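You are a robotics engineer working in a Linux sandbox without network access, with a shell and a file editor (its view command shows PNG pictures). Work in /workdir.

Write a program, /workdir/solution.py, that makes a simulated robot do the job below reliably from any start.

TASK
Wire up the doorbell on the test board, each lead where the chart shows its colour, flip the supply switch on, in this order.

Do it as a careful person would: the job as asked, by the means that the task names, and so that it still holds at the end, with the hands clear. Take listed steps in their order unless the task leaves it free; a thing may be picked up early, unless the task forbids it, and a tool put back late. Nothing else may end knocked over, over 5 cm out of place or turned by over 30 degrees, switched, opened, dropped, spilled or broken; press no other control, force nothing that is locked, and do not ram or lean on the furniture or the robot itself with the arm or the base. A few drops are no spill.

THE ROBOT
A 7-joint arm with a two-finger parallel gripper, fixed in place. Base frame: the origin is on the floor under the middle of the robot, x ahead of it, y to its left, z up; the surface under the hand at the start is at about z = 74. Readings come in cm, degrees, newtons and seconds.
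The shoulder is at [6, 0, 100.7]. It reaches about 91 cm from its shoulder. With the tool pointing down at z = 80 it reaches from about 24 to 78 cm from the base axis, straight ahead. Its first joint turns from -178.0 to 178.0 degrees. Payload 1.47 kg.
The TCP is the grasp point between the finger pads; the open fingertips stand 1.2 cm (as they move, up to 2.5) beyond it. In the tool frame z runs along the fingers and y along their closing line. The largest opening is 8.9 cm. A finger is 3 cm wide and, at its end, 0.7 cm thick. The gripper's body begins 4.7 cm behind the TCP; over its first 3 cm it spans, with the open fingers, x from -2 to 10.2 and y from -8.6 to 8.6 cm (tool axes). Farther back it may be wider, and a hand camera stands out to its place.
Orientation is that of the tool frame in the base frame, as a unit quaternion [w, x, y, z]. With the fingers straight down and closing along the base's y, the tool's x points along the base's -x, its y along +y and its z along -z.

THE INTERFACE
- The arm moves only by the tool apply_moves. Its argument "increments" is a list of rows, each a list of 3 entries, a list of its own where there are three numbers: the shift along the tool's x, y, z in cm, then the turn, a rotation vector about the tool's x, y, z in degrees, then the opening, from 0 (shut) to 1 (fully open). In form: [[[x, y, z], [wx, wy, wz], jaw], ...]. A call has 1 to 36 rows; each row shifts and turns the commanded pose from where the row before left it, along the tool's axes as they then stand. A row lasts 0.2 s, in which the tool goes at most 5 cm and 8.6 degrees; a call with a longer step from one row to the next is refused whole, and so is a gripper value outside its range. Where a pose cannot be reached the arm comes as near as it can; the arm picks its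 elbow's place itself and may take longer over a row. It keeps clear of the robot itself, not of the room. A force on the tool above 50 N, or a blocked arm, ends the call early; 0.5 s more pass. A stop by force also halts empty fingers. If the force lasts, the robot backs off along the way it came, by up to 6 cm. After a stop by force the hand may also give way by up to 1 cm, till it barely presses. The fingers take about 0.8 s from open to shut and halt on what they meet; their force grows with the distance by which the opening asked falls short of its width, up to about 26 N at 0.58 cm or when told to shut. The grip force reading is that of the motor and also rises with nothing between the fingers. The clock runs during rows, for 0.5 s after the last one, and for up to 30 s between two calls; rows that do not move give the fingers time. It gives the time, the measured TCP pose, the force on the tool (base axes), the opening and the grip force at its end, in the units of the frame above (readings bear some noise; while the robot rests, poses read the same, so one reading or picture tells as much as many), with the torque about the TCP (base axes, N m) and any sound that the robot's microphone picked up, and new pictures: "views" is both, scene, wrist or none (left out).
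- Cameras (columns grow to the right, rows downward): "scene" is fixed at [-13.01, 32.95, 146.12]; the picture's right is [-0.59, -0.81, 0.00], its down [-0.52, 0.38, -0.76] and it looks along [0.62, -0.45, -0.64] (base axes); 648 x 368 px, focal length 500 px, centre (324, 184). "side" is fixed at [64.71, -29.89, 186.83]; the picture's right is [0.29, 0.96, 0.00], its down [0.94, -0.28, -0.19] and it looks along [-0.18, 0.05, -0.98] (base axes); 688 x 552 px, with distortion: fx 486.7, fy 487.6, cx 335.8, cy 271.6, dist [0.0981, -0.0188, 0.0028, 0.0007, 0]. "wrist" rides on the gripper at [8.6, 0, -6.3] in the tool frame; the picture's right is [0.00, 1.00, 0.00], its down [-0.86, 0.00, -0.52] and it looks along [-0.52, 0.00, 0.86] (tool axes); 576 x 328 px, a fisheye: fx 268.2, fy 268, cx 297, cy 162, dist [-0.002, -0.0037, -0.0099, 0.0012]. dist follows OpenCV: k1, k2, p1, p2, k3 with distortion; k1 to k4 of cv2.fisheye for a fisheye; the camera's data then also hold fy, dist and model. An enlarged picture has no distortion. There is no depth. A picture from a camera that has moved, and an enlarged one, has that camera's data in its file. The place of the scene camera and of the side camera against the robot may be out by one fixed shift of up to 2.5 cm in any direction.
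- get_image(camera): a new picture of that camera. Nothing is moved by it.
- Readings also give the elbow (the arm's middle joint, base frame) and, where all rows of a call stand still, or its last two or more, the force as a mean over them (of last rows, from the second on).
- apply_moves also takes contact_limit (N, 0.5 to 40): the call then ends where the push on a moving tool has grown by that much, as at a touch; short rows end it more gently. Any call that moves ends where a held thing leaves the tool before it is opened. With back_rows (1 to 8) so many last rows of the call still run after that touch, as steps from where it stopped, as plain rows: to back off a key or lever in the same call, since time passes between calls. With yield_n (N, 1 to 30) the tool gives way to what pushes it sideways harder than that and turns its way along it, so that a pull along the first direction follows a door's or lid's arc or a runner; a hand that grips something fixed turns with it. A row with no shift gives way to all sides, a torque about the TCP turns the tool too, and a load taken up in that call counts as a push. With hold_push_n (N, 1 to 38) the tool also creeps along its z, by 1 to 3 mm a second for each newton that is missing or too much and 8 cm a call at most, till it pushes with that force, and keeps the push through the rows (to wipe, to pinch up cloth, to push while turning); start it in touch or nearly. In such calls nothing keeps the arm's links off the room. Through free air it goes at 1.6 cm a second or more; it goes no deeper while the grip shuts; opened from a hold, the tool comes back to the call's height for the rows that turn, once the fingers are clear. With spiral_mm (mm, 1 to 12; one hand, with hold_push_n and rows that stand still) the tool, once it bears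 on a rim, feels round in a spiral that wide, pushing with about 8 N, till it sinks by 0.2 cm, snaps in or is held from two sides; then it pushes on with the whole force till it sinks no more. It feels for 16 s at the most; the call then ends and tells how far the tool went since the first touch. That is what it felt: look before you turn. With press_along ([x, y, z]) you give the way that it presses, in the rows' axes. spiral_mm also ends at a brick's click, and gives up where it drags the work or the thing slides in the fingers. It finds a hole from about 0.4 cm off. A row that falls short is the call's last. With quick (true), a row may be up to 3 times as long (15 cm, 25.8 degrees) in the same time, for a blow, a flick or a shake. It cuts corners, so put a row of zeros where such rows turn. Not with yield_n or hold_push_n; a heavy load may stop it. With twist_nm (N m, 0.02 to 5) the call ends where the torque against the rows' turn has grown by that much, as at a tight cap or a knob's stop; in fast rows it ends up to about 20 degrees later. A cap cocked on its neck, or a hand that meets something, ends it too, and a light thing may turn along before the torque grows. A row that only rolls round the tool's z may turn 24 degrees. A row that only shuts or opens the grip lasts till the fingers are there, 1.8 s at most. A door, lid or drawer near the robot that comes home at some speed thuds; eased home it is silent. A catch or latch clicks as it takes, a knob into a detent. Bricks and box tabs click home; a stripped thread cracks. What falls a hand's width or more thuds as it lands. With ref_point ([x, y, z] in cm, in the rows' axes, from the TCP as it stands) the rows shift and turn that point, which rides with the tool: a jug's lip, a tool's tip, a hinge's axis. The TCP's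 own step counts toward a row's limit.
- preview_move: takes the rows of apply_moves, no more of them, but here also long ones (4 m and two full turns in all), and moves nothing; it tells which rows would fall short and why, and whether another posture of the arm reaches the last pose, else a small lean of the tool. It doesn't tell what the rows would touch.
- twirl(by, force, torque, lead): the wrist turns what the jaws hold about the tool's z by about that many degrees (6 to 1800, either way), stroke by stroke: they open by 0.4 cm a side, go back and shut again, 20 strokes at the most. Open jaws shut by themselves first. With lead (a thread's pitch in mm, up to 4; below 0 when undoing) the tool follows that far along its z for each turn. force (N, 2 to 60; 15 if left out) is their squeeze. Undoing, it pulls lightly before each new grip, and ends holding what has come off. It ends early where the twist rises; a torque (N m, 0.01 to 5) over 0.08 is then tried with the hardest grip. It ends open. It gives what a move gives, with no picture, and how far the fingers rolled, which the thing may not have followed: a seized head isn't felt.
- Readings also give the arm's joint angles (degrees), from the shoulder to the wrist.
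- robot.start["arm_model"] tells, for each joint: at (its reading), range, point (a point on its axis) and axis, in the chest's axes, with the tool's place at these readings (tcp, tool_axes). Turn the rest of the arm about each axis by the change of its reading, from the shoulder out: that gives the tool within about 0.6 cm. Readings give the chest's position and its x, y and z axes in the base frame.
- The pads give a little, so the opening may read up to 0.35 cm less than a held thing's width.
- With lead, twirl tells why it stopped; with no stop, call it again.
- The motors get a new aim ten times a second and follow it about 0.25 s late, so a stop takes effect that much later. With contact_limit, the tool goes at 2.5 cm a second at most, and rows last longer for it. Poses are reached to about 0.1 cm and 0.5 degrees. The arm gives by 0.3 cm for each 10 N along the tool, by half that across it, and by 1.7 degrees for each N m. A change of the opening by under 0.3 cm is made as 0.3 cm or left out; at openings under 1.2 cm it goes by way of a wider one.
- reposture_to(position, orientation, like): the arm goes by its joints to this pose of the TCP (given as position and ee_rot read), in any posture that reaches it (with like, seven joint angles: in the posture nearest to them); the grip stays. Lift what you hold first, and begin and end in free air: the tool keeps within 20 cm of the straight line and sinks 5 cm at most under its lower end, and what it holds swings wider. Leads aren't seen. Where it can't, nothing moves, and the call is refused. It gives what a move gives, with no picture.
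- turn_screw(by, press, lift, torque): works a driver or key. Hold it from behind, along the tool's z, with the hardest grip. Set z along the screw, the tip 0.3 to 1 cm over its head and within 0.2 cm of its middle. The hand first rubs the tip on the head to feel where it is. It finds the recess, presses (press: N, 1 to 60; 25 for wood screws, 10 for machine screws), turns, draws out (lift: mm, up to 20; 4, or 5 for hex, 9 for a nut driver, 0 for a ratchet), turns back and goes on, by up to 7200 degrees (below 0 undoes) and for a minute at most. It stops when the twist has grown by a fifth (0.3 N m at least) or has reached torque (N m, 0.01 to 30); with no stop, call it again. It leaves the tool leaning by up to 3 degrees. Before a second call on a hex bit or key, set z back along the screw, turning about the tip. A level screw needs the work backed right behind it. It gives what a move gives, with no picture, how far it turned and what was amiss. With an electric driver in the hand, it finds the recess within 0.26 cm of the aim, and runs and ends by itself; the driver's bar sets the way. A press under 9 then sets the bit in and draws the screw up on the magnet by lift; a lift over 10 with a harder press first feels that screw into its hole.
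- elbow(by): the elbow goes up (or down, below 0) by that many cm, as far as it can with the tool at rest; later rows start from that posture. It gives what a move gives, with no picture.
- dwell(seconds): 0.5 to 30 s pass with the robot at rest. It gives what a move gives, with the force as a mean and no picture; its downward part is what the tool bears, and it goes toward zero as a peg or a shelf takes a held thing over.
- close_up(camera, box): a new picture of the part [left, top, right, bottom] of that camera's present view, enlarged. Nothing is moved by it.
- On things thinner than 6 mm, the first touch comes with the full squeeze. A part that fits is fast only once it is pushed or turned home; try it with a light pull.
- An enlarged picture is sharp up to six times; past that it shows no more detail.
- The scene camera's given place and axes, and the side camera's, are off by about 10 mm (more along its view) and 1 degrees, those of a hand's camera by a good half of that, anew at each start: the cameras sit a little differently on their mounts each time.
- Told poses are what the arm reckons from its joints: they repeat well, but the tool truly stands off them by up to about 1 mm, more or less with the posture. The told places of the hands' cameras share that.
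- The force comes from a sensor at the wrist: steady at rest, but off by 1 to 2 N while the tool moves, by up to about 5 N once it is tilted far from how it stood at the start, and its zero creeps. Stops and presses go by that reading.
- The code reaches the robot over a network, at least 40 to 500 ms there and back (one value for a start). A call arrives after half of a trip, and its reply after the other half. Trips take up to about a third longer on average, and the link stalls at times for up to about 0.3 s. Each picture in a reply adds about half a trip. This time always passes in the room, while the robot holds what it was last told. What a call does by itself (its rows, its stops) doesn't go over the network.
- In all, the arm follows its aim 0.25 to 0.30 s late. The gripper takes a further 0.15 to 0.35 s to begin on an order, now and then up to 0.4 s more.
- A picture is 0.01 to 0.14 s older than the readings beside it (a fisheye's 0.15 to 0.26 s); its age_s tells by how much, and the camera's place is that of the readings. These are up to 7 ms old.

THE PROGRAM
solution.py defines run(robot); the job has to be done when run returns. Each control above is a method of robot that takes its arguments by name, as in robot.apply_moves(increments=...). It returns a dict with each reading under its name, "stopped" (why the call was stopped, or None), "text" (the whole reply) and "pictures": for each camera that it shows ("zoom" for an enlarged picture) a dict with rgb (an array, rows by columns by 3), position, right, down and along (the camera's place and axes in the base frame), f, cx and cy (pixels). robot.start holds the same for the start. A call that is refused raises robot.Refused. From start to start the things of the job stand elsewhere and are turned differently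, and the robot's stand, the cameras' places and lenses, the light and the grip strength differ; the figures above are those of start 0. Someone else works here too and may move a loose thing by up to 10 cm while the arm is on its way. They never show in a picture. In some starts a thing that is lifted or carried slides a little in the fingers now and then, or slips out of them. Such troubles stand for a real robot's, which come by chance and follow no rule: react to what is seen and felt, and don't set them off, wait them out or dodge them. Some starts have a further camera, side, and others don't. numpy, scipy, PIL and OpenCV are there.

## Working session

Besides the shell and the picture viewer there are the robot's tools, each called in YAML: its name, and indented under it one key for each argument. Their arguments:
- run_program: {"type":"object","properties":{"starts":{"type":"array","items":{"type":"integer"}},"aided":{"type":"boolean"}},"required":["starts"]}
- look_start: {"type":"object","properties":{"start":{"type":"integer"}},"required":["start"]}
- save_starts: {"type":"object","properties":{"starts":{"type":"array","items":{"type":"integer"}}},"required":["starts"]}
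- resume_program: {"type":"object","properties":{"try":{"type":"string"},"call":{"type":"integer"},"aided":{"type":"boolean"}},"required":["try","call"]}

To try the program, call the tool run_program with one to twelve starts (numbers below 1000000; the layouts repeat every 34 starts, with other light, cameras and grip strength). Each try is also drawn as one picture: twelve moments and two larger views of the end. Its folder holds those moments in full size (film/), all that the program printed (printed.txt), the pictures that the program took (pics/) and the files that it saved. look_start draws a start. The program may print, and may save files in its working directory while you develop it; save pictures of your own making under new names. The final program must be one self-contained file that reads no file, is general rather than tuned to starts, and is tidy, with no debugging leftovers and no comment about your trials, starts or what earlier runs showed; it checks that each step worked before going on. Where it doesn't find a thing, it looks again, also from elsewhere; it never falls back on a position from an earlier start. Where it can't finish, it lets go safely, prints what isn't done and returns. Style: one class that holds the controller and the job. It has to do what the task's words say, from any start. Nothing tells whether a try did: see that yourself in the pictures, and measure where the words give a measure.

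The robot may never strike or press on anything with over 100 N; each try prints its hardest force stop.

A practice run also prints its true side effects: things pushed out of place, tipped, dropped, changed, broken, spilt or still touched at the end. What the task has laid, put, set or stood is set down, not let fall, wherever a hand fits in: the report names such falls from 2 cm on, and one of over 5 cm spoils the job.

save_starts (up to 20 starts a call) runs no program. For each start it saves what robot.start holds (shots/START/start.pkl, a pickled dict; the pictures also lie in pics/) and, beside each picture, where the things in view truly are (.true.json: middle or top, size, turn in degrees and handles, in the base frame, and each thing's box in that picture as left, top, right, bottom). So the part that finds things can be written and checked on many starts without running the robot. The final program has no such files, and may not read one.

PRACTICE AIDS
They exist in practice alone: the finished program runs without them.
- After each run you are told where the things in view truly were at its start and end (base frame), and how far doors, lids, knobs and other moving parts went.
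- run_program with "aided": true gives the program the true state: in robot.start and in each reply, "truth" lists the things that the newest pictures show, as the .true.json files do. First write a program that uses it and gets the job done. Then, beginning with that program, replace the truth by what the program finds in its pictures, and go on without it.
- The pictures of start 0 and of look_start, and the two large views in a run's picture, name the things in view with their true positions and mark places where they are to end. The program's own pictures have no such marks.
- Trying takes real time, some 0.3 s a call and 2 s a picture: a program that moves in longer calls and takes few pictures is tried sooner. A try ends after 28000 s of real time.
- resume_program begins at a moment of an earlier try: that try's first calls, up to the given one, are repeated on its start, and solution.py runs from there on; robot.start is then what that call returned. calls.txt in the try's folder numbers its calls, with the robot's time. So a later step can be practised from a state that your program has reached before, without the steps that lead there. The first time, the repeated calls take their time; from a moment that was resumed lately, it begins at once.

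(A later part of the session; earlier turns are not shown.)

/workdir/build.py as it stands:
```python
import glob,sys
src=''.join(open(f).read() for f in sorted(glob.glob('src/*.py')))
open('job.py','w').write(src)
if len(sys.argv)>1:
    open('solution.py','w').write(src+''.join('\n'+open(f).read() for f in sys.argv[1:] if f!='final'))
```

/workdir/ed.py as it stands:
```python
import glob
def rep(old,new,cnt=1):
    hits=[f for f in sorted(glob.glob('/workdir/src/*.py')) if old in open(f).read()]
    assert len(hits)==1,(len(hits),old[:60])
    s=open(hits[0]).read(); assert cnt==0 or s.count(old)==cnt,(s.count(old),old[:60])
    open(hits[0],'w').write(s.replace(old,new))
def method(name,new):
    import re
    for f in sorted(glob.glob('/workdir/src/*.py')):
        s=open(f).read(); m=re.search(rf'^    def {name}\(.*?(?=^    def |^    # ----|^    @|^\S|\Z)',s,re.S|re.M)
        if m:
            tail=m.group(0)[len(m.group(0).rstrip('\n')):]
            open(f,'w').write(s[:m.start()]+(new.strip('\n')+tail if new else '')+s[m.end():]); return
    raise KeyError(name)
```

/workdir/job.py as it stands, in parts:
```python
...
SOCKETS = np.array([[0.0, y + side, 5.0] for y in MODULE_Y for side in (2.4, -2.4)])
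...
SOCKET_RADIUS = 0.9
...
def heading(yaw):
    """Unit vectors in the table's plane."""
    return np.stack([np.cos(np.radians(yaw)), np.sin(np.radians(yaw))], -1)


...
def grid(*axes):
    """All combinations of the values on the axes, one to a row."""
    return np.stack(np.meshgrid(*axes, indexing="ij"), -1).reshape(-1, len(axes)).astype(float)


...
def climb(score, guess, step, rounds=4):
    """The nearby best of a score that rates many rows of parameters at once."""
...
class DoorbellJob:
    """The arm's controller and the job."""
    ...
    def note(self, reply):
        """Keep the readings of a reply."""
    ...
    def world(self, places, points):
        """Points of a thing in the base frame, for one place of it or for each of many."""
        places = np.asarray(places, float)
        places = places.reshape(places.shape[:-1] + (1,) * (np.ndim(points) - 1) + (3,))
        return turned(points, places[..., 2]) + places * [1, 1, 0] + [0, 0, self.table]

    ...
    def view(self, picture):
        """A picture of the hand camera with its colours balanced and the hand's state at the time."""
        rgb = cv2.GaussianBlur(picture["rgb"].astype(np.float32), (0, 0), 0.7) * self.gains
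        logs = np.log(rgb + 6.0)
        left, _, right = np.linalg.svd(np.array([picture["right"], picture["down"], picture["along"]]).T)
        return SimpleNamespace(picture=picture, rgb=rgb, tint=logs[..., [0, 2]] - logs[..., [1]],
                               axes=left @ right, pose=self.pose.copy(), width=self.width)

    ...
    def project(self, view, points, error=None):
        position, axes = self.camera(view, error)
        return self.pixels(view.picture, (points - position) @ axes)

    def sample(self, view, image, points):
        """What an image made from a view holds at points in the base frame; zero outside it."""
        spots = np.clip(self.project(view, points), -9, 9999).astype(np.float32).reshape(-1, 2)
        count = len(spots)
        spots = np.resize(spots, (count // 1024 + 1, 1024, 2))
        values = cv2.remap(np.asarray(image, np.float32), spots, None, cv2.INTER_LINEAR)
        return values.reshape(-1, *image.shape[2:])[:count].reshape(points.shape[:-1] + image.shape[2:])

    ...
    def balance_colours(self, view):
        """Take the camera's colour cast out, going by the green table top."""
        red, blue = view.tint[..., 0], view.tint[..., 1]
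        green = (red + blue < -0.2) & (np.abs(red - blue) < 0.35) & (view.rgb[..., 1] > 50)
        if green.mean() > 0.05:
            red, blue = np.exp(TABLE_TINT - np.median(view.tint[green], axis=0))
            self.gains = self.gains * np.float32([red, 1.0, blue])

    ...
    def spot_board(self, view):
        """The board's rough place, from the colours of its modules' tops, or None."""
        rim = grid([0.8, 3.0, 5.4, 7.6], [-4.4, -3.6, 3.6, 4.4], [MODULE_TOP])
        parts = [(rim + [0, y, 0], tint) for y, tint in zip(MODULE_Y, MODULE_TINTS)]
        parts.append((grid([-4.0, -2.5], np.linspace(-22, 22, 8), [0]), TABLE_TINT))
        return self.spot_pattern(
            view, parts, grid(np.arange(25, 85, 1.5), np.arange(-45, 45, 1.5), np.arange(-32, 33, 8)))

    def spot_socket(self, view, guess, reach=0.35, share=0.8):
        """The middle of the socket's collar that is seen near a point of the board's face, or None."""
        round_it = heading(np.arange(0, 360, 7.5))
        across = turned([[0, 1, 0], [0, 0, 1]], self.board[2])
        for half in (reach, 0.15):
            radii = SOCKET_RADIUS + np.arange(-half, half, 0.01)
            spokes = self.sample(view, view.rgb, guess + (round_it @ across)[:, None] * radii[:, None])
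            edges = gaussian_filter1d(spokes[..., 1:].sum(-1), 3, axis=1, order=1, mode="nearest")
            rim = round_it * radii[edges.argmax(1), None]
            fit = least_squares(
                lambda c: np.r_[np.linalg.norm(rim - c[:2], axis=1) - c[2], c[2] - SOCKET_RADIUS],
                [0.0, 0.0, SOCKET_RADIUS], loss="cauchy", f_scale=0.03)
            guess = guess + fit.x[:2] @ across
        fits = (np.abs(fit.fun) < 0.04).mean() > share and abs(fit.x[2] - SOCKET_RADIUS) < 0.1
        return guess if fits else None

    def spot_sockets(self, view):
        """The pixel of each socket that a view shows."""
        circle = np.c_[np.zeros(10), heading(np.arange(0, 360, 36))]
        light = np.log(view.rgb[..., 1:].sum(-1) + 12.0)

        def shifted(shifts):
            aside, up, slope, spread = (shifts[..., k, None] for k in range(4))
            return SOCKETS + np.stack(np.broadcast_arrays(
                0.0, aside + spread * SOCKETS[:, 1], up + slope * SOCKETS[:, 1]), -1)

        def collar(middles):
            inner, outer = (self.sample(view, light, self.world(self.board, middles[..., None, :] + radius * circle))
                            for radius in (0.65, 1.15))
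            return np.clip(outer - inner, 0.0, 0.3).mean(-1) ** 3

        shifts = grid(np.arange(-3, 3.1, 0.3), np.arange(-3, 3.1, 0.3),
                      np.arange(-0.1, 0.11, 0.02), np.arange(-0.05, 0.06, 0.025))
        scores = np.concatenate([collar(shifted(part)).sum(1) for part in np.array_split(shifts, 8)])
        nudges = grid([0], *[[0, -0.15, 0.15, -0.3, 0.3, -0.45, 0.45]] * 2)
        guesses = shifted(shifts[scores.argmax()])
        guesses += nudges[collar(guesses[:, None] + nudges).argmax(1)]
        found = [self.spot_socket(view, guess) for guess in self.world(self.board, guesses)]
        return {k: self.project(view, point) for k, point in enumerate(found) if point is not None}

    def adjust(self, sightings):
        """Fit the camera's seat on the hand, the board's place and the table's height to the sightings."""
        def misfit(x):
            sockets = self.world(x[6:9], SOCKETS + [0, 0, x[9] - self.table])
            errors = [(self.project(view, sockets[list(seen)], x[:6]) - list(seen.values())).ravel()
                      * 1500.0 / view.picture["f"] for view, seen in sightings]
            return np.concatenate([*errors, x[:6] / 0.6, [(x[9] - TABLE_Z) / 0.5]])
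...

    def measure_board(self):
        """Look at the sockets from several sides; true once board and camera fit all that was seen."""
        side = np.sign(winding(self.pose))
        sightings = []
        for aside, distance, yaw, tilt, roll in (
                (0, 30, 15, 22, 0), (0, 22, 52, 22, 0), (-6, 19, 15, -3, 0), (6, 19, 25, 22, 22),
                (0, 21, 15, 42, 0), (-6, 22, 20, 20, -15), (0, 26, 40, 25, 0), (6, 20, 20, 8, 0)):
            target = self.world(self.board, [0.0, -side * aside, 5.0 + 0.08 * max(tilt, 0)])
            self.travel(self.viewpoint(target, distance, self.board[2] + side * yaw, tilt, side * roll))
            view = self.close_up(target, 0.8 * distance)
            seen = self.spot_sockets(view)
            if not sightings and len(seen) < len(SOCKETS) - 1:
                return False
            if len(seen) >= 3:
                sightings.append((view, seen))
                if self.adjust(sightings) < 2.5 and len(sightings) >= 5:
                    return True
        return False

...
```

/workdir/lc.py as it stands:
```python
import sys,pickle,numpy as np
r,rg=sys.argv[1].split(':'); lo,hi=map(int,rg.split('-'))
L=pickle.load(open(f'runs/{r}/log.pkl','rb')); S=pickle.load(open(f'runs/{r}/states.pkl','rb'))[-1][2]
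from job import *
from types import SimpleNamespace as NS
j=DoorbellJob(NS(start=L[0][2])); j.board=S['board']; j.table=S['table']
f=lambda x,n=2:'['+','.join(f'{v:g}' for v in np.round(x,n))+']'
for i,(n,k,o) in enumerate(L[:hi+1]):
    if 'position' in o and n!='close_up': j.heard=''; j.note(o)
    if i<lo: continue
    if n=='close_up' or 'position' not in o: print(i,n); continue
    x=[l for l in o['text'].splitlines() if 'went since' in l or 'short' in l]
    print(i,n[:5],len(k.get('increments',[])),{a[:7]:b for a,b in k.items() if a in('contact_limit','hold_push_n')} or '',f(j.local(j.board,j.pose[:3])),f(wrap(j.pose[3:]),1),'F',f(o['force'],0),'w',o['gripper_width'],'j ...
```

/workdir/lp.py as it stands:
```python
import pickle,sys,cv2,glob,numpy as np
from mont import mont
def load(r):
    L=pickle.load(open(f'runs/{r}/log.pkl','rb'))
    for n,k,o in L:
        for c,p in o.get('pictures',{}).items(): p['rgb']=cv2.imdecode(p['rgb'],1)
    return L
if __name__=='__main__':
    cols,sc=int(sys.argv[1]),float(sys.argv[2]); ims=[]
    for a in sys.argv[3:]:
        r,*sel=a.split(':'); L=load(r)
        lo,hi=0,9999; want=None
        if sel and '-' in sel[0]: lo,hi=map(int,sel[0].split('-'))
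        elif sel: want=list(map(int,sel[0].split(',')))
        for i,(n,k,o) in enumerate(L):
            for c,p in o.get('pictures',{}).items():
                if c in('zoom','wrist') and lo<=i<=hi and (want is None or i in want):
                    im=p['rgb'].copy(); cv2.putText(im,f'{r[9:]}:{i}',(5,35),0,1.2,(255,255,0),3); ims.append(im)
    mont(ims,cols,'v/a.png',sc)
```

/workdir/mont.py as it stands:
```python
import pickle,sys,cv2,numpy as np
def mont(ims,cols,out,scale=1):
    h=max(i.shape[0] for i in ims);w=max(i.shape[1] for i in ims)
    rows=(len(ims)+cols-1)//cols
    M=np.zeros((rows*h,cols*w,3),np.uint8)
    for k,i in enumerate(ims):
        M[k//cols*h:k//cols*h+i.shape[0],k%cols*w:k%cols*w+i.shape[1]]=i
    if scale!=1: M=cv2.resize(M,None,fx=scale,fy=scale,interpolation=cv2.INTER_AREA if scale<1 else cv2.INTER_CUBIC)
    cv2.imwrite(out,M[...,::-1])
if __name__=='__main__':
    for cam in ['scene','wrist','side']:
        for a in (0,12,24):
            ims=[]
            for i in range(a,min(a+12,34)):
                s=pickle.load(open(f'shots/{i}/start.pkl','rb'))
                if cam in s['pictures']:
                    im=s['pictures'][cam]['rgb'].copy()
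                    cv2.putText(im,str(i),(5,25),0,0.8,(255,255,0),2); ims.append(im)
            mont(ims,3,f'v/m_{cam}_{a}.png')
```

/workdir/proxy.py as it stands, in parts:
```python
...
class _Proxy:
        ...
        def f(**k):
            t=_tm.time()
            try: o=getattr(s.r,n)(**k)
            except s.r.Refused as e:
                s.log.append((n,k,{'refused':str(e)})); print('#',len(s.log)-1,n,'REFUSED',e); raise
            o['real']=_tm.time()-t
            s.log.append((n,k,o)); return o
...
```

run_program:
  starts: [664132,446881,906240,937249,815294,458082,873163,72570,651220,264601,242370,670094]

```text
start 664132: the program ran to its end; ended at 1076 s after 553 calls; force stops 0; side effects: none; picture: runs/034_start664132/film.png
truly, at the start (base frame, cm): patch lead middle [64.5, 45.8, 74.3]; banana plug middle [78.0, 44.1, 74.6], turned -111.0 degrees; banana plug middle [75.8, 38.3, 74.6], turned -111.0 degrees; patch lead middle [47.5, 33.1, 74.3]; banana plug middle [61.1, 33.8, 74.6], turned -101.0 degrees; banana plug middle [59.9, 27.7, 74.6], turned -101.0 degrees; patch lead middle [51.8, -31.7, 74.5]; banana plug middle [64.5, -26.9, 74.6], turned -75.0 degrees; banana plug middle [63.9, -28.6, 74.8], turned -72.0 degrees; patch lead middle [55.8, -37.6, 74.3]; banana plug middle [69.0, -39.6, 74.6], turned -113.0 degrees; banana plug middle [66.4, -46.7, 74.6], turned -120.0 degrees; supply switch middle [61.7, 5.7, 84.0], turned to -26.0 degrees (shut -26.0, open 26.0)
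truly, at the end (base frame, cm): patch lead middle [43.4, 10.4, 76.3]; banana plug middle [56.3, 13.7, 79.0], turned -90.0 degrees; banana plug middle [56.3, 7.1, 79.0], turned -90.0 degrees; patch lead middle [46.8, 7.0, 76.7]; banana plug middle [56.3, -4.3, 79.0], turned -90.0 degrees; banana plug middle [56.3, 18.5, 79.0], turned -90.0 degrees; patch lead middle [44.8, -7.0, 77.2]; banana plug middle [56.3, -15.7, 79.0], turned 90.0 degrees; banana plug middle [56.3, 2.3, 79.0], turned -90.0 degrees; patch lead middle [43.7, -15.8, 77.5]; banana plug middle [56.3, -20.5, 79.0], turned 90.0 degrees; banana plug middle [56.3, -9.1, 79.0], turned -90.0 degrees; supply switch middle [61.7, 3.7, 84.0], turned to 25.9 degrees (shut -26.0, open 26.0)
truly, parts that move: supply switch turns from -26 (shut) to 26 (open) degrees: -26 at the start, -26 to 25.9 on the way, 25.9 at the end
The doorbell is wired as charted and the supply is on.
yelH0 yelP yelH0 yelP redH6 redP (take@222) redH0! redH20 (feel_in@270) (feel_in@286) (feel_in@301) redP bluP bluP blaH0 blaP blaP (0.02,-0.03) (-0.04,0.02) (0.01,-0.00) (-0.09,0.03) | real 836

start 446881: the program ran to its end; ended at 999 s after 459 calls; force stops 0; side effects: none; picture: runs/034_start446881/film.png
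truly, at the start (base frame, cm): patch lead middle [44.9, 42.0, 74.3]; banana plug middle [57.6, 47.0, 74.6], turned -82.0 degrees; banana plug middle [58.3, 40.8, 74.7], turned -81.0 degrees; patch lead middle [59.0, 40.4, 74.3]; banana plug middle [72.4, 41.9, 74.6], turned -96.0 degrees; banana plug middle [71.7, 35.7, 74.6], turned -96.0 degrees; patch lead middle [58.0, -28.4, 74.3]; banana plug middle [70.3, -22.7, 74.6], turned -78.0 degrees; banana plug middle [71.6, -28.8, 74.6], turned -78.0 degrees; patch lead middle [43.9, -34.1, 74.3]; banana plug middle [57.6, -33.5, 74.7], turned -100.0 degrees; banana plug middle [56.2, -39.6, 74.6], turned -101.0 degrees; supply switch middle [61.7, 10.7, 84.0], turned to -26.0 degrees (shut -26.0, open 26.0)
truly, at the end (base frame, cm): patch lead middle [43.8, 13.2, 76.4]; banana plug middle [56.3, 18.7, 79.0], turned -90.0 degrees; banana plug middle [56.3, 12.1, 79.0], turned -90.0 degrees; patch lead middle [45.5, 13.0, 77.3]; banana plug middle [56.3, 0.7, 79.0], turned -90.0 degrees; banana plug middle [56.3, 23.5, 79.0], turned -90.0 degrees; patch lead middle [45.0, -2.2, 77.6]; banana plug middle [56.3, -10.7, 79.0], turned -90.0 degrees; banana plug middle [56.3, 7.3, 79.0], turned -90.0 degrees; patch lead middle [44.1, -8.0, 77.6]; banana plug middle [56.3, -15.5, 79.0], turned -166.0 degrees; banana plug middle [56.3, -4.1, 79.0], turned -90.0 degrees; supply switch middle [61.7, 8.7, 84.0], turned to 25.9 degrees (shut -26.0, open 26.0)
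truly, parts that move: supply switch turns from -26 (shut) to 26 (open) degrees: -26 at the start, -26 to 25.9 on the way, 25.9 at the end
The doorbell is wired as charted and the supply is on.
blaP blaH0 blaP bluH0 bluH0 bluP bluP yelP yelH4 yelP redP redP (0.00,-0.02) (-0.03,0.01) (0.01,0.03) (-0.00,0.02) | real 761

start 906240: the program ran to its end; ended at 853 s after 460 calls; force stops 0; side effects: none; picture: runs/034_start906240/film.png
truly, at the start (base frame, cm): patch lead middle [55.2, 48.6, 74.3]; banana plug middle [67.6, 43.1, 74.6], turned -127.0 degrees; banana plug middle [63.9, 38.1, 74.6], turned -127.0 degrees; patch lead middle [50.0, 31.3, 74.3]; banana plug middle [63.5, 31.5, 74.6], turned -102.0 degrees; banana plug middle [62.2, 25.5, 74.6], turned -102.0 degrees; patch lead middle [61.1, -29.0, 74.8]; banana plug middle [74.4, -29.2, 74.6], turned -105.0 degrees; banana plug middle [72.8, -35.2, 74.6], turned -105.0 degrees; patch lead middle [39.9, -41.1, 74.3]; banana plug middle [50.8, -33.1, 74.6], turned -67.0 degrees; banana plug middle [53.2, -38.8, 74.6], turned -67.0 degrees; supply switch middle [56.8, 5.7, 84.0], turned to -26.0 degrees (shut -26.0, open 26.0)
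truly, at the end (base frame, cm): patch lead middle [38.5, 10.5, 76.3]; banana plug middle [51.3, 13.7, 79.0], turned -90.0 degrees; banana plug middle [51.3, 7.1, 79.0], turned -90.0 degrees; patch lead middle [41.8, 7.0, 76.7]; banana plug middle [51.3, -4.3, 79.0], turned -90.0 degrees; banana plug middle [51.3, 18.5, 79.0], turned -90.0 degrees; patch lead middle [38.9, -7.1, 76.6]; banana plug middle [51.3, 2.3, 79.0], turned -90.0 degrees; banana plug middle [51.3, -15.7, 79.0], turned -90.0 degrees; patch lead middle [38.6, -14.9, 76.3]; banana plug middle [51.3, -9.1, 79.0], turned -90.0 degrees; banana plug middle [51.3, -20.5, 79.0], turned -90.0 degrees; supply switch middle [56.8, 3.7, 84.0], turned to 25.9 degrees (shut -26.0, open 26.0)
truly, parts that move: supply switch turns from -26 (shut) to 26 (open) degrees: -26 at the start, -26 to 25.9 on the way, 25.9 at the end
The doorbell is wired as charted and the supply is on.
bluP bluP (feel_in@141) blaP blaP yelP yelP redH0 redP redH0 (feel_in@409) redP (-0.00,-0.04) (-0.04,0.01) (-0.01,-0.01) (0.01,-0.01) | real 700

start 937249: the program ran to its end; ended at 1035 s after 550 calls; force stops 0; side effects: none; picture: runs/034_start937249/film.png
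truly, at the start (base frame, cm): patch lead middle [42.8, 42.7, 74.3]; banana plug middle [56.3, 41.5, 74.6], turned -109.0 degrees; banana plug middle [54.3, 35.6, 74.6], turned -109.0 degrees; patch lead middle [34.6, 20.2, 74.3]; banana plug middle [46.3, 27.1, 74.6], turned -73.0 degrees; banana plug middle [48.2, 21.2, 74.6], turned -73.0 degrees; patch lead middle [58.9, -20.8, 78.9]; banana plug middle [69.6, -21.9, 74.6], turned -104.0 degrees; banana plug middle [68.1, -28.0, 74.6], turned -104.0 degrees; patch lead middle [43.0, -39.7, 74.3]; banana plug middle [55.3, -45.5, 74.6], turned -128.0 degrees; banana plug middle [51.5, -50.4, 74.6], turned -128.0 degrees; supply switch middle [51.8, 0.7, 84.0], turned to -26.0 degrees (shut -26.0, open 26.0)
truly, at the end (base frame, cm): patch lead middle [33.4, 5.9, 76.3]; banana plug middle [46.3, 8.7, 79.0], turned -90.0 degrees; banana plug middle [46.3, 2.1, 79.0], turned -90.0 degrees; patch lead middle [36.5, 1.9, 77.1]; banana plug middle [46.3, -9.3, 79.0], turned -90.0 degrees; banana plug middle [46.3, 13.5, 79.0], turned -90.0 degrees; patch lead middle [33.9, -11.1, 77.0]; banana plug middle [46.3, -2.7, 79.0], turned 74.0 degrees; banana plug middle [46.3, -20.7, 79.0], turned -90.0 degrees; patch lead middle [33.6, -19.9, 76.4]; banana plug middle [46.3, -14.1, 79.0], turned -90.0 degrees; banana plug middle [46.3, -25.5, 79.0], turned -90.0 degrees; supply switch middle [51.8, -1.3, 84.0], turned to 25.9 degrees (shut -26.0, open 26.0); wiring chart middle [80.8, 6.3, 87.3], turned -79.0 degrees
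truly, parts that move: supply switch turns from -26 (shut) to 26 (open) degrees: -26 at the start, -26 to 25.9 on the way, 25.9 at the end
The doorbell is wired as charted and the supply is on.
(take@24) redH0! (take@35) redH0! redH0 yelP yelP redH0 redP (take@210) redH0! redH0 (take@246) redP! (take@264) redP! (take@282) redP! (take@288) redP! redH0 redP bluP bluP blaP blaP (0.01,-0.04) (-0.02,0.02) (-0.01,0.01) (-0.01,-0.01) | real 800

start 815294: the program ran to its end; ended at 947 s after 461 calls; force stops 0; side effects: none; picture: runs/034_start815294/film.png
truly, at the start (base frame, cm): patch lead middle [56.2, 37.3, 74.3]; banana plug middle [65.3, 47.4, 74.6], turned -55.0 degrees; banana plug middle [68.8, 42.3, 74.6], turned -55.0 degrees; patch lead middle [62.9, 24.4, 74.3]; banana plug middle [72.8, 25.4, 74.6], turned -61.0 degrees; banana plug middle [75.8, 20.0, 74.6], turned -61.0 degrees; patch lead middle [39.8, -27.5, 74.3]; banana plug middle [53.3, -28.3, 74.6], turned -107.0 degrees; banana plug middle [51.5, -34.3, 74.6], turned -107.0 degrees; patch lead middle [38.9, -36.8, 74.3]; banana plug middle [52.3, -39.1, 74.6], turned -113.0 degrees; banana plug middle [49.8, -44.8, 74.6], turned -113.0 degrees; supply switch middle [56.7, 5.7, 84.0], turned to -26.0 degrees (shut -26.0, open 26.0)
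truly, at the end (base frame, cm): patch lead middle [38.4, 10.3, 76.3]; banana plug middle [51.3, 13.7, 79.0], turned -90.0 degrees; banana plug middle [51.3, 7.1, 79.0], turned -90.0 degrees; patch lead middle [40.3, 9.0, 77.1]; banana plug middle [51.3, 18.5, 79.0], turned -90.0 degrees; banana plug middle [51.3, -4.3, 79.0], turned -90.0 degrees; patch lead middle [40.7, -6.5, 76.6]; banana plug middle [51.3, -15.7, 79.0], turned -90.0 degrees; banana plug middle [51.3, 2.3, 79.0], turned -90.0 degrees; patch lead middle [38.6, -14.8, 76.4]; banana plug middle [51.3, -9.1, 79.0], turned -90.0 degrees; banana plug middle [51.3, -20.5, 79.0], turned -90.0 degrees; supply switch middle [56.7, 3.7, 84.0], turned to 25.9 degrees (shut -26.0, open 26.0)
truly, parts that move: supply switch turns from -26 (shut) to 26 (open) degrees: -26 at the start, -26 to 25.9 on the way, 25.9 at the end
The doorbell is wired as charted and the supply is on.
blaH0 blaP blaP redP redP yelP yelP bluH0 bluP bluP (0.01,-0.02) (0.01,0.01) (-0.01,0.01) (0.01,0.01) | real 707

start 458082: the program ran to its end; ended at 833 s after 430 calls; force stops 0; side effects: none; picture: runs/034_start458082/film.png
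truly, at the start (base frame, cm): patch lead middle [47.6, 36.7, 74.3]; banana plug middle [60.2, 31.8, 74.6], turned -125.0 degrees; banana plug middle [56.7, 26.7, 74.6], turned -125.0 degrees; patch lead middle [48.9, 17.1, 74.3]; banana plug middle [62.2, 20.1, 74.6], turned -90.0 degrees; banana plug middle [62.1, 13.9, 74.6], turned -90.0 degrees; patch lead middle [61.5, -45.2, 74.3]; banana plug middle [75.0, -42.5, 74.6], turned -96.0 degrees; banana plug middle [74.3, -48.7, 74.6], turned -96.0 degrees; patch lead middle [43.7, -63.9, 74.3]; banana plug middle [56.0, -58.4, 74.6], turned -79.0 degrees; banana plug middle [57.2, -64.5, 74.6], turned -79.0 degrees; supply switch middle [56.8, -9.3, 84.0], turned to -26.0 degrees (shut -26.0, open 26.0)
truly, at the end (base frame, cm): patch lead middle [38.4, -4.3, 76.3]; banana plug middle [51.3, -1.3, 79.0], turned -90.0 degrees; banana plug middle [51.3, -7.9, 79.0], turned -90.0 degrees; patch lead middle [41.6, -7.9, 76.9]; banana plug middle [51.3, -19.3, 79.0], turned -90.0 degrees; banana plug middle [51.3, 3.5, 79.0], turned -90.0 degrees; patch lead middle [40.6, -21.5, 76.9]; banana plug middle [51.3, -30.7, 79.0], turned -90.0 degrees; banana plug middle [51.3, -12.7, 79.0], turned -90.0 degrees; patch lead middle [38.6, -29.7, 76.3]; banana plug middle [51.3, -24.1, 79.0], turned -90.0 degrees; banana plug middle [51.3, -35.5, 79.0], turned -90.0 degrees; supply switch middle [56.8, -11.3, 84.0], turned to 25.9 degrees (shut -26.0, open 26.0)
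truly, parts that move: supply switch turns from -26 (shut) to 26 (open) degrees: -26 at the start, -26 to 25.9 on the way, 25.9 at the end
The doorbell is wired as charted and the supply is on.
bluP bluP blaP blaP yelH0 yelP yelP redH9 redP redP (-0.01,-0.05) (-0.06,-0.01) (-0.01,0.01) (0.00,0.02) | real 661

start 873163: the program ran to its end; ended at 916 s after 464 calls; force stops 0; side effects: none; picture: runs/034_start873163/film.png
truly, at the start (base frame, cm): patch lead middle [53.1, 45.6, 74.3]; banana plug middle [66.2, 49.2, 74.6], turned -88.0 degrees; banana plug middle [66.4, 43.0, 74.6], turned -88.0 degrees; patch lead middle [73.9, 30.0, 74.3]; banana plug middle [85.5, 30.2, 74.6], turned -79.0 degrees; banana plug middle [86.6, 24.1, 74.6], turned -79.0 degrees; patch lead middle [54.9, -27.6, 74.3]; banana plug middle [68.3, -25.4, 74.6], turned -94.0 degrees; banana plug middle [67.9, -31.6, 74.6], turned -94.0 degrees; patch lead middle [48.2, -46.4, 74.3]; banana plug middle [59.2, -38.5, 74.6], turned -68.0 degrees; banana plug middle [61.6, -44.2, 74.6], turned -68.0 degrees; supply switch middle [66.8, 10.7, 84.0], turned to -26.0 degrees (shut -26.0, open 26.0)
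truly, at the end (base frame, cm): patch lead middle [48.5, 14.7, 76.2]; banana plug middle [61.3, 18.7, 79.0], turned -90.0 degrees; banana plug middle [61.3, 12.1, 79.0], turned -90.0 degrees; patch lead middle [51.6, 11.8, 77.0]; banana plug middle [61.3, 0.7, 79.0], turned -90.0 degrees; banana plug middle [61.3, 23.5, 79.0], turned -90.0 degrees; patch lead middle [50.7, -1.4, 76.7]; banana plug middle [61.3, -10.7, 79.0], turned -90.0 degrees; banana plug middle [61.3, 7.3, 79.0], turned -90.0 degrees; patch lead middle [48.6, -9.8, 76.4]; banana plug middle [61.3, -4.1, 79.0], turned -90.0 degrees; banana plug middle [61.3, -15.5, 79.0], turned -90.0 degrees; supply switch middle [66.8, 8.7, 84.0], turned to 26.0 degrees (shut -26.0, open 26.0)
truly, parts that move: supply switch turns from -26 (shut) to 26 (open) degrees: -26 at the start, -26 to 26 on the way, 26 at the end
The doorbell is wired as charted and the supply is on.
(take@34) bluH0! (take@42) bluH0! blaH0 blaP blaP (take@159) bluH0! bluH22 bluP bluP redP redP yelP yelP (-0.03,-0.06) (-0.01,0.02) (0.01,0.03) (-0.02,-0.02) | real 697

start 72570: the program ran to its end; ended at 943 s after 441 calls; force stops 0; side effects: none; picture: runs/034_start72570/film.png
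truly, at the start (base frame, cm): patch lead middle [41.3, 47.1, 74.3]; banana plug middle [54.8, 48.1, 74.6], turned -99.0 degrees; banana plug middle [53.9, 42.0, 74.6], turned -99.0 degrees; patch lead middle [48.3, 38.3, 74.3]; banana plug middle [62.0, 36.2, 74.6], turned -119.0 degrees; banana plug middle [59.0, 30.8, 74.6], turned -119.0 degrees; patch lead middle [41.4, -28.2, 74.4]; banana plug middle [54.9, -29.8, 74.6], turned -111.0 degrees; banana plug middle [52.7, -35.6, 74.6], turned -109.0 degrees; patch lead middle [50.1, -36.2, 74.3]; banana plug middle [63.5, -37.9, 74.6], turned -111.0 degrees; banana plug middle [61.4, -43.8, 74.6], turned -111.0 degrees; supply switch middle [51.7, 5.7, 84.0], turned to -26.0 degrees (shut -26.0, open 26.0); wiring chart middle [79.8, -2.9, 87.3], turned -93.0 degrees
truly, at the end (base frame, cm): patch lead middle [33.4, 10.4, 76.3]; banana plug middle [46.3, 13.7, 79.0], turned -90.0 degrees; banana plug middle [46.3, 7.1, 79.0], turned -90.0 degrees; patch lead middle [36.8, 7.4, 76.7]; banana plug middle [46.3, -4.3, 79.0], turned -90.0 degrees; banana plug middle [46.3, 18.5, 79.0], turned -90.0 degrees; patch lead middle [36.0, -7.9, 77.6]; banana plug middle [46.3, -15.7, 79.0], turned 105.0 degrees; banana plug middle [46.3, 2.3, 79.0], turned -90.0 degrees; patch lead middle [35.6, -11.1, 77.2]; banana plug middle [46.3, -9.1, 79.0], turned -90.0 degrees; banana plug middle [46.3, -20.5, 79.0], turned -90.0 degrees; supply switch middle [51.7, 3.7, 84.0], turned to 25.9 degrees (shut -26.0, open 26.0); wiring chart middle [79.8, -2.9, 87.3], turned -93.0 degrees
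truly, parts that move: supply switch turns from -26 (shut) to 26 (open) degrees: -26 at the start, -26 to 25.9 on the way, 25.9 at the end
The doorbell is wired as charted and the supply is on.
yelP yelH0 yelP redP redH7 redP bluP bluP blaP blaP (0.00,-0.02) (-0.02,0.01) (-0.01,0.01) (0.02,0.06) (feel_in@424) (0.02,0.02) | real 779

start 651220: the program ran to its end; ended at 785 s after 427 calls; force stops 0; side effects: none; picture: runs/034_start651220/film.png
truly, at the start (base frame, cm): patch lead middle [50.0, 40.4, 74.3]; banana plug middle [63.0, 43.9, 74.6], turned -88.0 degrees; banana plug middle [63.3, 37.7, 74.6], turned -88.0 degrees; patch lead middle [60.2, 31.0, 74.3]; banana plug middle [73.8, 31.2, 74.6], turned -103.0 degrees; banana plug middle [72.4, 25.1, 74.6], turned -103.0 degrees; patch lead middle [60.6, -41.9, 74.4]; banana plug middle [71.4, -35.4, 74.6], turned -80.0 degrees; banana plug middle [75.1, -41.1, 74.6], turned -76.0 degrees; patch lead middle [55.5, -44.4, 74.3]; banana plug middle [68.9, -45.7, 74.7], turned -107.0 degrees; banana plug middle [66.9, -51.6, 74.6], turned -109.0 degrees; supply switch middle [66.8, 0.7, 84.0], turned to -26.0 degrees (shut -26.0, open 26.0)
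truly, at the end (base frame, cm): patch lead middle [48.5, 5.7, 76.3]; banana plug middle [61.3, 8.7, 79.0], turned -90.0 degrees; banana plug middle [61.3, 2.1, 79.0], turned -90.0 degrees; patch lead middle [51.7, 2.2, 76.8]; banana plug middle [61.3, -9.3, 79.0], turned -90.0 degrees; banana plug middle [61.3, 13.5, 79.0], turned -90.0 degrees; patch lead middle [50.8, -11.9, 76.4]; banana plug middle [61.3, -20.7, 79.0], turned -90.0 degrees; banana plug middle [61.3, -2.7, 79.0], turned -90.0 degrees; patch lead middle [50.5, -15.3, 76.6]; banana plug middle [61.3, -14.1, 79.0], turned -90.0 degrees; banana plug middle [61.3, -25.5, 79.0], turned -90.0 degrees; supply switch middle [66.8, -1.3, 84.0], turned to 25.9 degrees (shut -26.0, open 26.0)
truly, parts that move: supply switch turns from -26 (shut) to 26 (open) degrees: -26 at the start, -26 to 25.9 on the way, 25.9 at the end
The doorbell is wired as charted and the supply is on.
bluP bluP blaP blaP redH0 redP redH0 redP yelP yelP (0.01,-0.05) (-0.04,0.01) (-0.01,0.01) (-0.05,-0.05) | real 658

start 264601: the program ran to its end; ended at 1006 s after 501 calls; force stops 0; side effects: none; picture: runs/034_start264601/film.png
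truly, at the start (base frame, cm): patch lead middle [50.0, 51.4, 74.3]; banana plug middle [63.5, 52.9, 74.6], turned -97.0 degrees; banana plug middle [62.7, 46.7, 74.6], turned -97.0 degrees; patch lead middle [52.6, 40.9, 74.3]; banana plug middle [65.8, 38.1, 74.6], turned -115.0 degrees; banana plug middle [63.2, 32.5, 74.6], turned -115.0 degrees; patch lead middle [58.3, -33.6, 74.3]; banana plug middle [69.7, -26.3, 74.6], turned -70.0 degrees; banana plug middle [71.8, -32.1, 74.6], turned -71.0 degrees; patch lead middle [44.0, -45.7, 74.3]; banana plug middle [53.2, -35.7, 74.7], turned -56.0 degrees; banana plug middle [56.7, -40.9, 74.6], turned -56.0 degrees; supply switch middle [56.8, 10.7, 84.0], turned to -26.0 degrees (shut -26.0, open 26.0)
truly, at the end (base frame, cm): patch lead middle [38.5, 15.5, 76.3]; banana plug middle [51.3, 18.7, 79.0], turned -90.0 degrees; banana plug middle [51.3, 12.1, 79.0], turned -90.0 degrees; patch lead middle [41.7, 12.2, 76.7]; banana plug middle [51.3, 0.7, 79.0], turned -90.0 degrees; banana plug middle [51.3, 23.5, 79.0], turned -90.0 degrees; patch lead middle [41.1, -1.9, 76.3]; banana plug middle [51.3, -10.7, 79.0], turned -90.0 degrees; banana plug middle [51.3, 7.3, 79.0], turned -90.0 degrees; patch lead middle [43.0, -14.5, 76.8]; banana plug middle [51.3, -15.5, 79.0], turned -90.0 degrees; banana plug middle [51.3, -4.1, 79.0], turned -90.0 degrees; supply switch middle [56.8, 8.7, 84.0], turned to 25.9 degrees (shut -26.0, open 26.0)
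truly, parts that move: supply switch turns from -26 (shut) to 26 (open) degrees: -26 at the start, -26 to 25.9 on the way, 25.9 at the end
The doorbell is wired as charted and the supply is on.
(feel_in@64) redP redP bluP bluP blaP blaP yelP yelH6 yelH5 (take@401) yelP! (take@407) yelP! (take@413) yelP! yelH6 (take@435) yelP! yelP (0.01,-0.03) (-0.03,0.01) (0.02,0.02) (-0.01,0.03) | real 818

start 242370: the program ran to its end; ended at 31 s after 22 calls; force stops 0; side effects: none; picture: runs/034_start242370/film.png
truly, at the start (base frame, cm): patch lead middle [50.0, 40.4, 74.3]; banana plug middle [63.0, 43.9, 74.6], turned -88.0 degrees; banana plug middle [63.3, 37.7, 74.6], turned -88.0 degrees; patch lead middle [60.2, 31.0, 74.3]; banana plug middle [73.8, 31.2, 74.6], turned -103.0 degrees; banana plug middle [72.4, 25.1, 74.6], turned -103.0 degrees; patch lead middle [60.6, -41.9, 74.4]; banana plug middle [71.4, -35.4, 74.6], turned -80.0 degrees; banana plug middle [75.1, -41.1, 74.6], turned -76.0 degrees; patch lead middle [55.5, -44.4, 74.3]; banana plug middle [68.9, -45.7, 74.7], turned -107.0 degrees; banana plug middle [66.9, -51.6, 74.6], turned -109.0 degrees; supply switch middle [66.8, 0.7, 84.0], turned to -26.0 degrees (shut -26.0, open 26.0)
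truly, at the end (base frame, cm): patch lead middle [50.0, 40.4, 74.3]; banana plug middle [63.0, 43.9, 74.6], turned -88.0 degrees; banana plug middle [63.3, 37.7, 74.6], turned -88.0 degrees; patch lead middle [60.2, 31.0, 74.3]; banana plug middle [73.8, 31.2, 74.6], turned -103.0 degrees; banana plug middle [72.4, 25.1, 74.6], turned -103.0 degrees; patch lead middle [60.6, -41.9, 74.4]; banana plug middle [71.4, -35.4, 74.6], turned -80.0 degrees; banana plug middle [75.1, -41.1, 74.6], turned -76.0 degrees; patch lead middle [55.5, -44.4, 74.3]; banana plug middle [68.9, -45.7, 74.7], turned -107.0 degrees; banana plug middle [66.9, -51.6, 74.6], turned -109.0 degrees; supply switch middle [66.8, 0.7, 84.0], turned to -26.0 degrees (shut -26.0, open 26.0)
truly, parts that move: supply switch turns from -26 (shut) to 26 (open) degrees: -26 at the start, -26 to -26 on the way, -26 at the end
Stopped: the test board is not to be found. Not plugged: PUSH 1, PUSH 2, SUPPLY -, SUPPLY +, BELL 1, BELL 2, LAMP 1, LAMP 2. The supply is not switched on.
 | real 17

start 670094: the program ran to its end; ended at 927 s after 438 calls; force stops 0; side effects: none; picture: runs/034_start670094/film.png
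truly, at the start (base frame, cm): patch lead middle [41.5, 53.1, 74.3]; banana plug middle [54.8, 50.8, 74.6], turned -113.0 degrees; banana plug middle [52.4, 45.1, 74.6], turned -113.0 degrees; patch lead middle [40.7, 39.6, 74.3]; banana plug middle [54.2, 38.7, 74.6], turned -107.0 degrees; banana plug middle [52.4, 32.8, 74.6], turned -107.0 degrees; patch lead middle [56.1, -23.2, 74.3]; banana plug middle [66.5, -15.7, 74.6], turned -119.0 degrees; banana plug middle [63.5, -21.1, 74.6], turned -119.0 degrees; patch lead middle [49.0, -39.5, 74.3]; banana plug middle [62.3, -36.6, 74.6], turned -91.0 degrees; banana plug middle [62.1, -42.8, 74.6], turned -91.0 degrees; supply switch middle [51.7, 10.7, 84.0], turned to -26.0 degrees (shut -26.0, open 26.0)
truly, at the end (base frame, cm): patch lead middle [33.4, 15.0, 76.4]; banana plug middle [46.3, 18.7, 79.0], turned -90.0 degrees; banana plug middle [46.3, 12.1, 79.0], turned -90.0 degrees; patch lead middle [36.9, 14.4, 76.1]; banana plug middle [46.3, 0.7, 79.0], turned -90.0 degrees; banana plug middle [46.3, 23.5, 79.0], turned -90.0 degrees; patch lead middle [37.9, -6.3, 77.2]; banana plug middle [46.3, -10.7, 79.0], turned -90.0 degrees; banana plug middle [46.3, 7.3, 79.0], turned -90.0 degrees; patch lead middle [35.3, -5.6, 76.2]; banana plug middle [46.3, -4.1, 79.0], turned -90.0 degrees; banana plug middle [46.3, -15.5, 79.0], turned -90.0 degrees; supply switch middle [51.7, 8.7, 84.0], turned to 25.9 degrees (shut -26.0, open 26.0); wiring chart middle [78.8, 11.8, 87.3], turned -70.0 degrees
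truly, parts that move: supply switch turns from -26 (shut) to 26 (open) degrees: -26 at the start, -26 to 25.9 on the way, 25.9 at the end
The doorbell is wired as charted and the supply is on.
bluP bluP blaP blaP yelP yelP redP redH0 redP (-0.01,-0.03) (-0.04,0.01) (0.01,0.01) (-0.01,0.01) | real 737
```

```bash
cd /workdir && cat runs/034_start242370/trace.txt | head -30; python3 lc.py 034_start242370:0-22 2>&1 | tail -3; python3 - <<'E'
from lp import *
L=load('034_start242370'); ims=[]
for i,(n,k,o) in enumerate(L):
    print(i,n,o.get('position'),end=' | ')
    for c,p in o.get('pictures',{}).items():
        if c in('zoom','wrist'):
            im=p['rgb']; h=300; im=cv2.resize(im,(int(im.shape[1]*h/im.shape[0]),h)); ims.append(np.pad(im,((0,0),(0,530-im.shape[1]),(0,0))))
mont(ims,3,'v/a.png',1.0)
E
```

```text
    return turned(points - np.r_[place[:2], self.table][:np.shape(points)[-1]], -place[2])
                                 ~~~~~^^^^
TypeError: 'NoneType' object is not subscriptable
0 start [44.98, -17.63, 111.22] | 1 apply_moves [50.03, -8.82, 96.09] | 2 dwell [50.05, -8.84, 96.12] | 3 close_up None | 4 apply_moves [44.01, 0.04, 107.96] | 5 dwell [44.02, 0.03, 107.95] | 6 get_image None | 7 apply_moves [49.72, -7.56, 96.18] | 8 dwell [49.72, -7.54, 96.17] | 9 close_up None | 10 apply_moves [40.42, -16.11, 108.02] | 11 dwell [40.44, -16.09, 108.0] | 12 get_image None | 13 apply_moves [50.8, -9.43, 96.07] | 14 dwell [50.79, -9.43, 96.08] | 15 close_up None | 16 apply_moves [40.4, 15.99, 108.12] | 17 dwell [40.39, 15.99, 108.12] | 18 get_image None | 19 apply_moves [50.61, -8.89, 96.16] | 20 dwell [50.61, -8.87, 96.17] | 21 close_up None | 22 apply_moves [41.24, -7.05, 103.95] | 
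```

View /workdir/v/a.png

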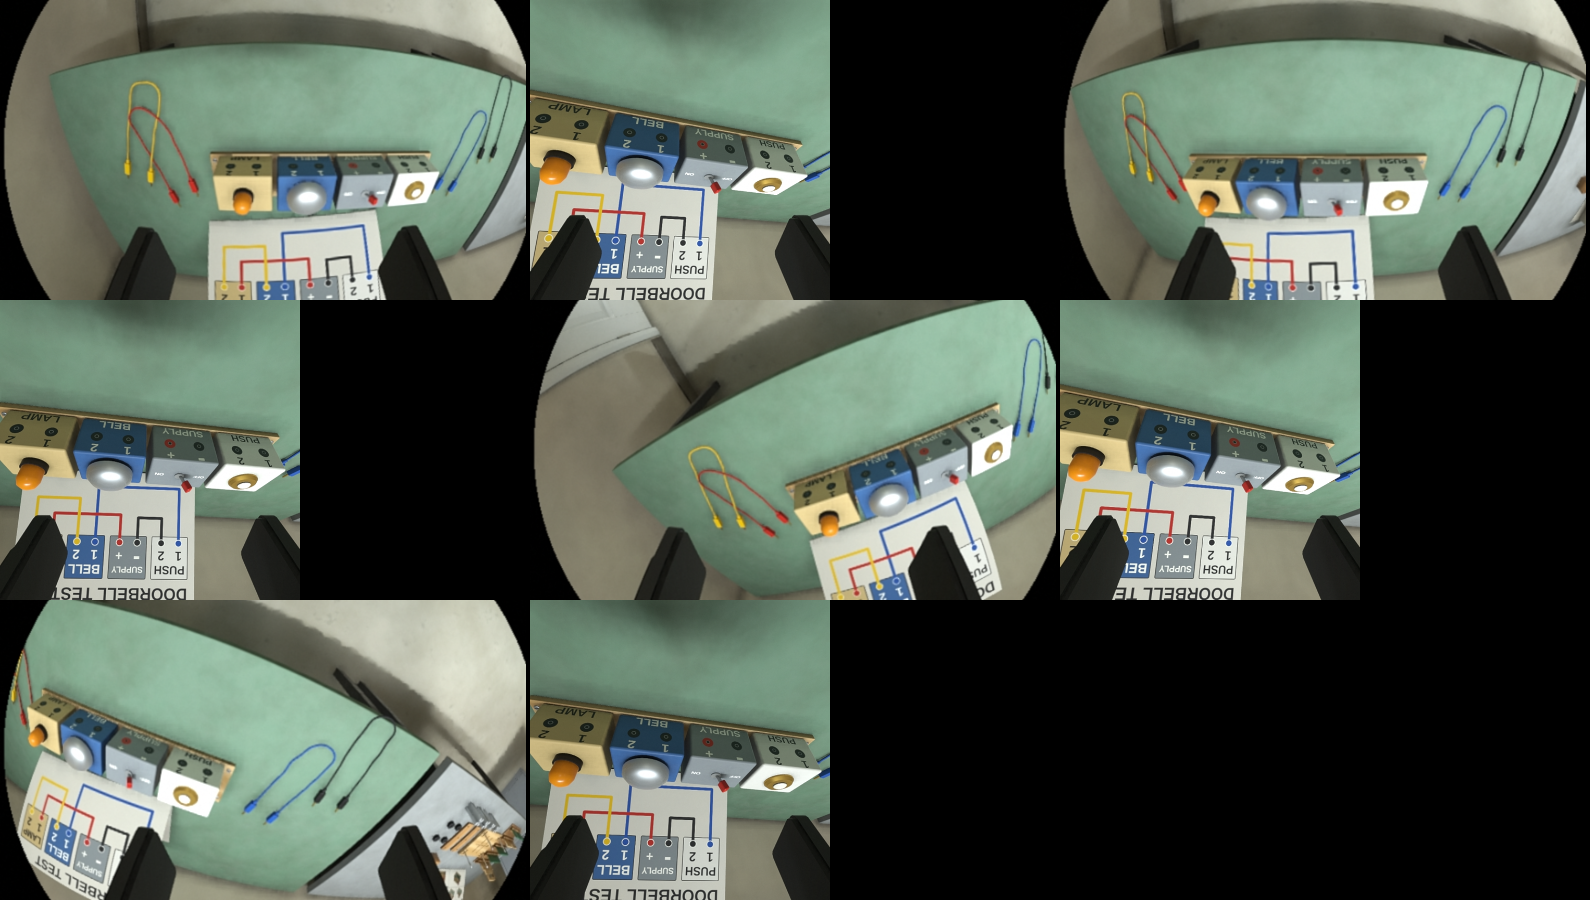

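```bash
cd /workdir && cat > t_s3.py <<'E'
import sys,glob,pickle,cv2,numpy as np
from job import *
import job
from types import SimpleNamespace as NS
def dec(p): p=dict(p); p['rgb']=cv2.imdecode(p['rgb'],1); return p
def firsts(r):
    L=pickle.load(open(f'runs/{r}/log.pkl','rb')); s=dict(L[0][2]); pic=dec(s['pictures']['wrist']); s['pictures']={'wrist':pic}
    j=DoorbellJob(NS(start=s))
    for n,k,o in L[1:23]:
        if n=='get_image': pic=dec(o['pictures']['wrist'])
        elif n=='close_up':
            if pic is None: continue
            j.balance_colours(j.view(pic)); j.board=j.spot_board(j.view(pic)); pic=None
            yield j,j.view(dec(o['pictures']['zoom']))
        else: j.note(o)
if __name__=='__main__':
    ls=job.least_squares; F=[]
    def spy(*a,**k): f=ls(*a,**k); F.append(f); return f
    job.least_squares=spy
    for r in sys.argv[1:]:
        for j,v in firsts(r):
            F.clear(); seen=j.spot_sockets(v)
            print(r,j.board.round(1),round(j.lens['f']),list(seen),' '.join(f'{(np.abs(f.fun)<0.04).mean():.2f}/{f.x[2]:.2f}' for f in F[1::2]))
E
python3 t_s3.py 034_start242370 034_start651220 034_start72570
```

```text
034_start242370 [63.3 -5.4 -0.5] 268 [3, 4, 5, 6, 7] 0.43/0.82 0.45/0.96 0.51/0.89 0.98/0.96 0.98/0.97 0.98/0.96 0.98/0.96 0.98/0.95
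034_start242370 [63.2 -5.4 -6.4] 268 [0] 0.98/0.99 0.65/0.81 0.37/0.91 0.37/0.88 0.76/0.95 0.76/0.92 0.63/0.87 0.67/0.84
034_start242370 [63.9 -5.8  0.4] 268 [0, 1, 2] 0.94/0.97 0.98/0.97 0.98/0.98 0.53/0.81 0.45/0.84 0.27/0.85 0.41/0.90 0.45/0.87
034_start242370 [63.9 -6.4 -4.6] 268 [4, 5] 0.45/0.96 0.61/0.90 0.57/1.00 0.73/0.91 0.96/0.98 0.96/0.96 0.78/0.93 0.76/0.91
034_start651220 [62.8 -6.7 -2.8] 268 [1, 2, 3, 4, 5, 6, 7] 0.51/0.93 1.00/0.91 1.00/0.90 0.96/0.88 0.96/0.87 0.96/0.86 0.96/0.84 0.96/0.84
034_start72570 [47.4 -0.6 -1.1] 268 [0, 1, 2, 3, 4, 5, 6, 7] 0.82/0.91 0.96/0.91 1.00/0.90 0.94/0.90 1.00/0.89 1.00/0.89 1.00/0.88 0.96/0.87
```

```bash
cd /workdir && python3 - <<'E'
import glob,pickle,numpy as np
E=[]
for f in sorted(glob.glob('runs/0*/states.pkl')):
    if f.split('/')[1][:3] in('014','015','017','023','024','026','034'):
        st=pickle.load(open(f,'rb'))[-1][2]
        if st['board'] is not None and np.any(st['mount_error']): E.append(np.r_[st['mount_error'],st['table']-74,st['board'][2]])
E=np.array(E); np.set_printoptions(precision=2,suppress=True); print(len(E),E.std(0),np.abs(E).max(0),sep='\n')
E
python3 - <<'E'
from ed import *
method('spot_sockets','''    def spot_sockets(self, view):
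        """The pixel of each socket that a view shows."""
        circle = np.c_[np.zeros(10), heading(np.arange(0, 360, 36))]
        light = np.log(view.rgb[..., 1:].sum(-1) + 12.0)

        def shifted(shifts):
            aside, up, slope, spread, taper = (shifts[..., k, None] for k in range(5))
            along = SOCKETS[:, 1]
            return SOCKETS + np.stack(np.broadcast_arrays(
                0.0, aside + spread * along + taper * (along ** 2 - along.var()), up + slope * along), -1)

        def collar(middles):
            inner, outer = (self.sample(view, light, self.world(self.board, middles[..., None, :] + radius * circle))
                            for radius in (0.65, 1.15))
            return np.clip(outer - inner, 0.0, 0.3).mean(-1) ** 3

        def score(shifts):
            return collar(shifted(shifts)).sum(1)

        shifts = grid(np.arange(-3, 3.1, 0.3), np.arange(-3, 3.1, 0.3),
                      np.arange(-0.1, 0.11, 0.02), np.arange(-0.15, 0.16, 0.025), [0.0])
        scores = np.concatenate([score(part) for part in np.array_split(shifts, 24)])
        best, _ = max((climb(score, guess, [0.2, 0.2, 0.012, 0.02, 0.002], 2) for guess in shifts[scores.argsort()[-4:]]),
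                      key=lambda fit: fit[1])
        nudges = grid([0], *[[0, -0.15, 0.15, -0.3, 0.3, -0.45, 0.45]] * 2)
        guesses = shifted(best)
        guesses += nudges[collar(guesses[:, None] + nudges).argmax(1)]
        found = [self.spot_socket(view, guess) for guess in self.world(self.board, guesses)]
        return {k: self.project(view, point) for k, point in enumerate(found) if point is not None}
''')
rep('''            seen = self.spot_sockets(view)
            if not sightings and len(seen) < len(SOCKETS) - 1:
                return False
            if len(seen) >= 3:
''','''            seen = self.spot_sockets(view) if sightings else self.spot_row(view)
            if not sightings and not seen:
                return False
            if len(seen) >= 3:
''')
rep('''    def measure_board(self):''','''    def spot_row(self, view):
        """The sockets that a view shows, provided that they are enough to tell which is which."""
        for _ in range(3):
            seen = self.spot_sockets(view)
            if len(seen) >= len(SOCKETS) - 1:
                return seen
            if len(seen) >= 2:
                self.adjust([(view, seen)])
        return {}

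    def measure_board(self):''')
rep('''    def spot_socket(self, view, guess, reach=0.35, share=0.8):''','''    def spot_socket(self, view, guess):''')
rep('for half in (reach, 0.15):','for half in (0.35, 0.15):')
rep('.mean() > share and abs(fit.x[2] - SOCKET_RADIUS) < 0.1','.mean() > 0.8 and abs(fit.x[2] - SOCKET_RADIUS) < 0.15')
E
grep -n "spot_socket(" src/*; cp job.py job_old.py; python3 build.py; python3 t_s3.py 034_start242370 034_start651220; nproc
```

```text
83
[0.34 0.31 0.67 0.34 0.39 0.38 0.05 0.13]
[0.82 0.89 1.72 0.85 1.03 0.94 0.29 0.82]
src/20_see.py:95:    def spot_socket(self, view, guess):
src/20_see.py:138:        found = [self.spot_socket(view, guess) for guess in self.world(self.board, guesses)]
034_start242370 [63.3 -5.4 -0.5] 268 [0, 1, 2, 3, 4, 5, 6, 7] 0.98/0.97 0.94/0.97 0.98/0.97 0.98/0.97 0.98/0.97 0.98/0.96 0.98/0.96 0.98/0.96
034_start242370 [63.2 -5.4 -6.4] 268 [0] 0.98/0.99 0.49/0.96 0.37/0.89 0.53/0.88 0.80/0.95 0.71/0.93 0.63/0.87 0.65/0.84
034_start242370 [63.9 -5.8  0.4] 268 [0, 1, 2, 3, 4, 5, 6, 7] 0.92/0.97 0.98/0.97 0.98/0.98 0.98/0.97 0.98/0.98 0.98/0.98 0.98/0.99 0.98/0.99
034_start242370 [63.9 -6.4 -4.6] 268 [0, 1, 2, 3, 4, 5, 6] 0.94/1.00 0.96/1.00 0.98/0.99 0.98/0.99 0.98/0.98 0.98/0.96 0.82/0.92 0.69/0.91
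034_start651220 [62.8 -6.7 -2.8] 268 [0, 1, 2, 3, 4, 5, 6, 7] 0.98/0.93 0.98/0.92 1.00/0.91 0.96/0.88 0.98/0.87 0.92/0.86 0.98/0.84 0.96/0.83
2
```

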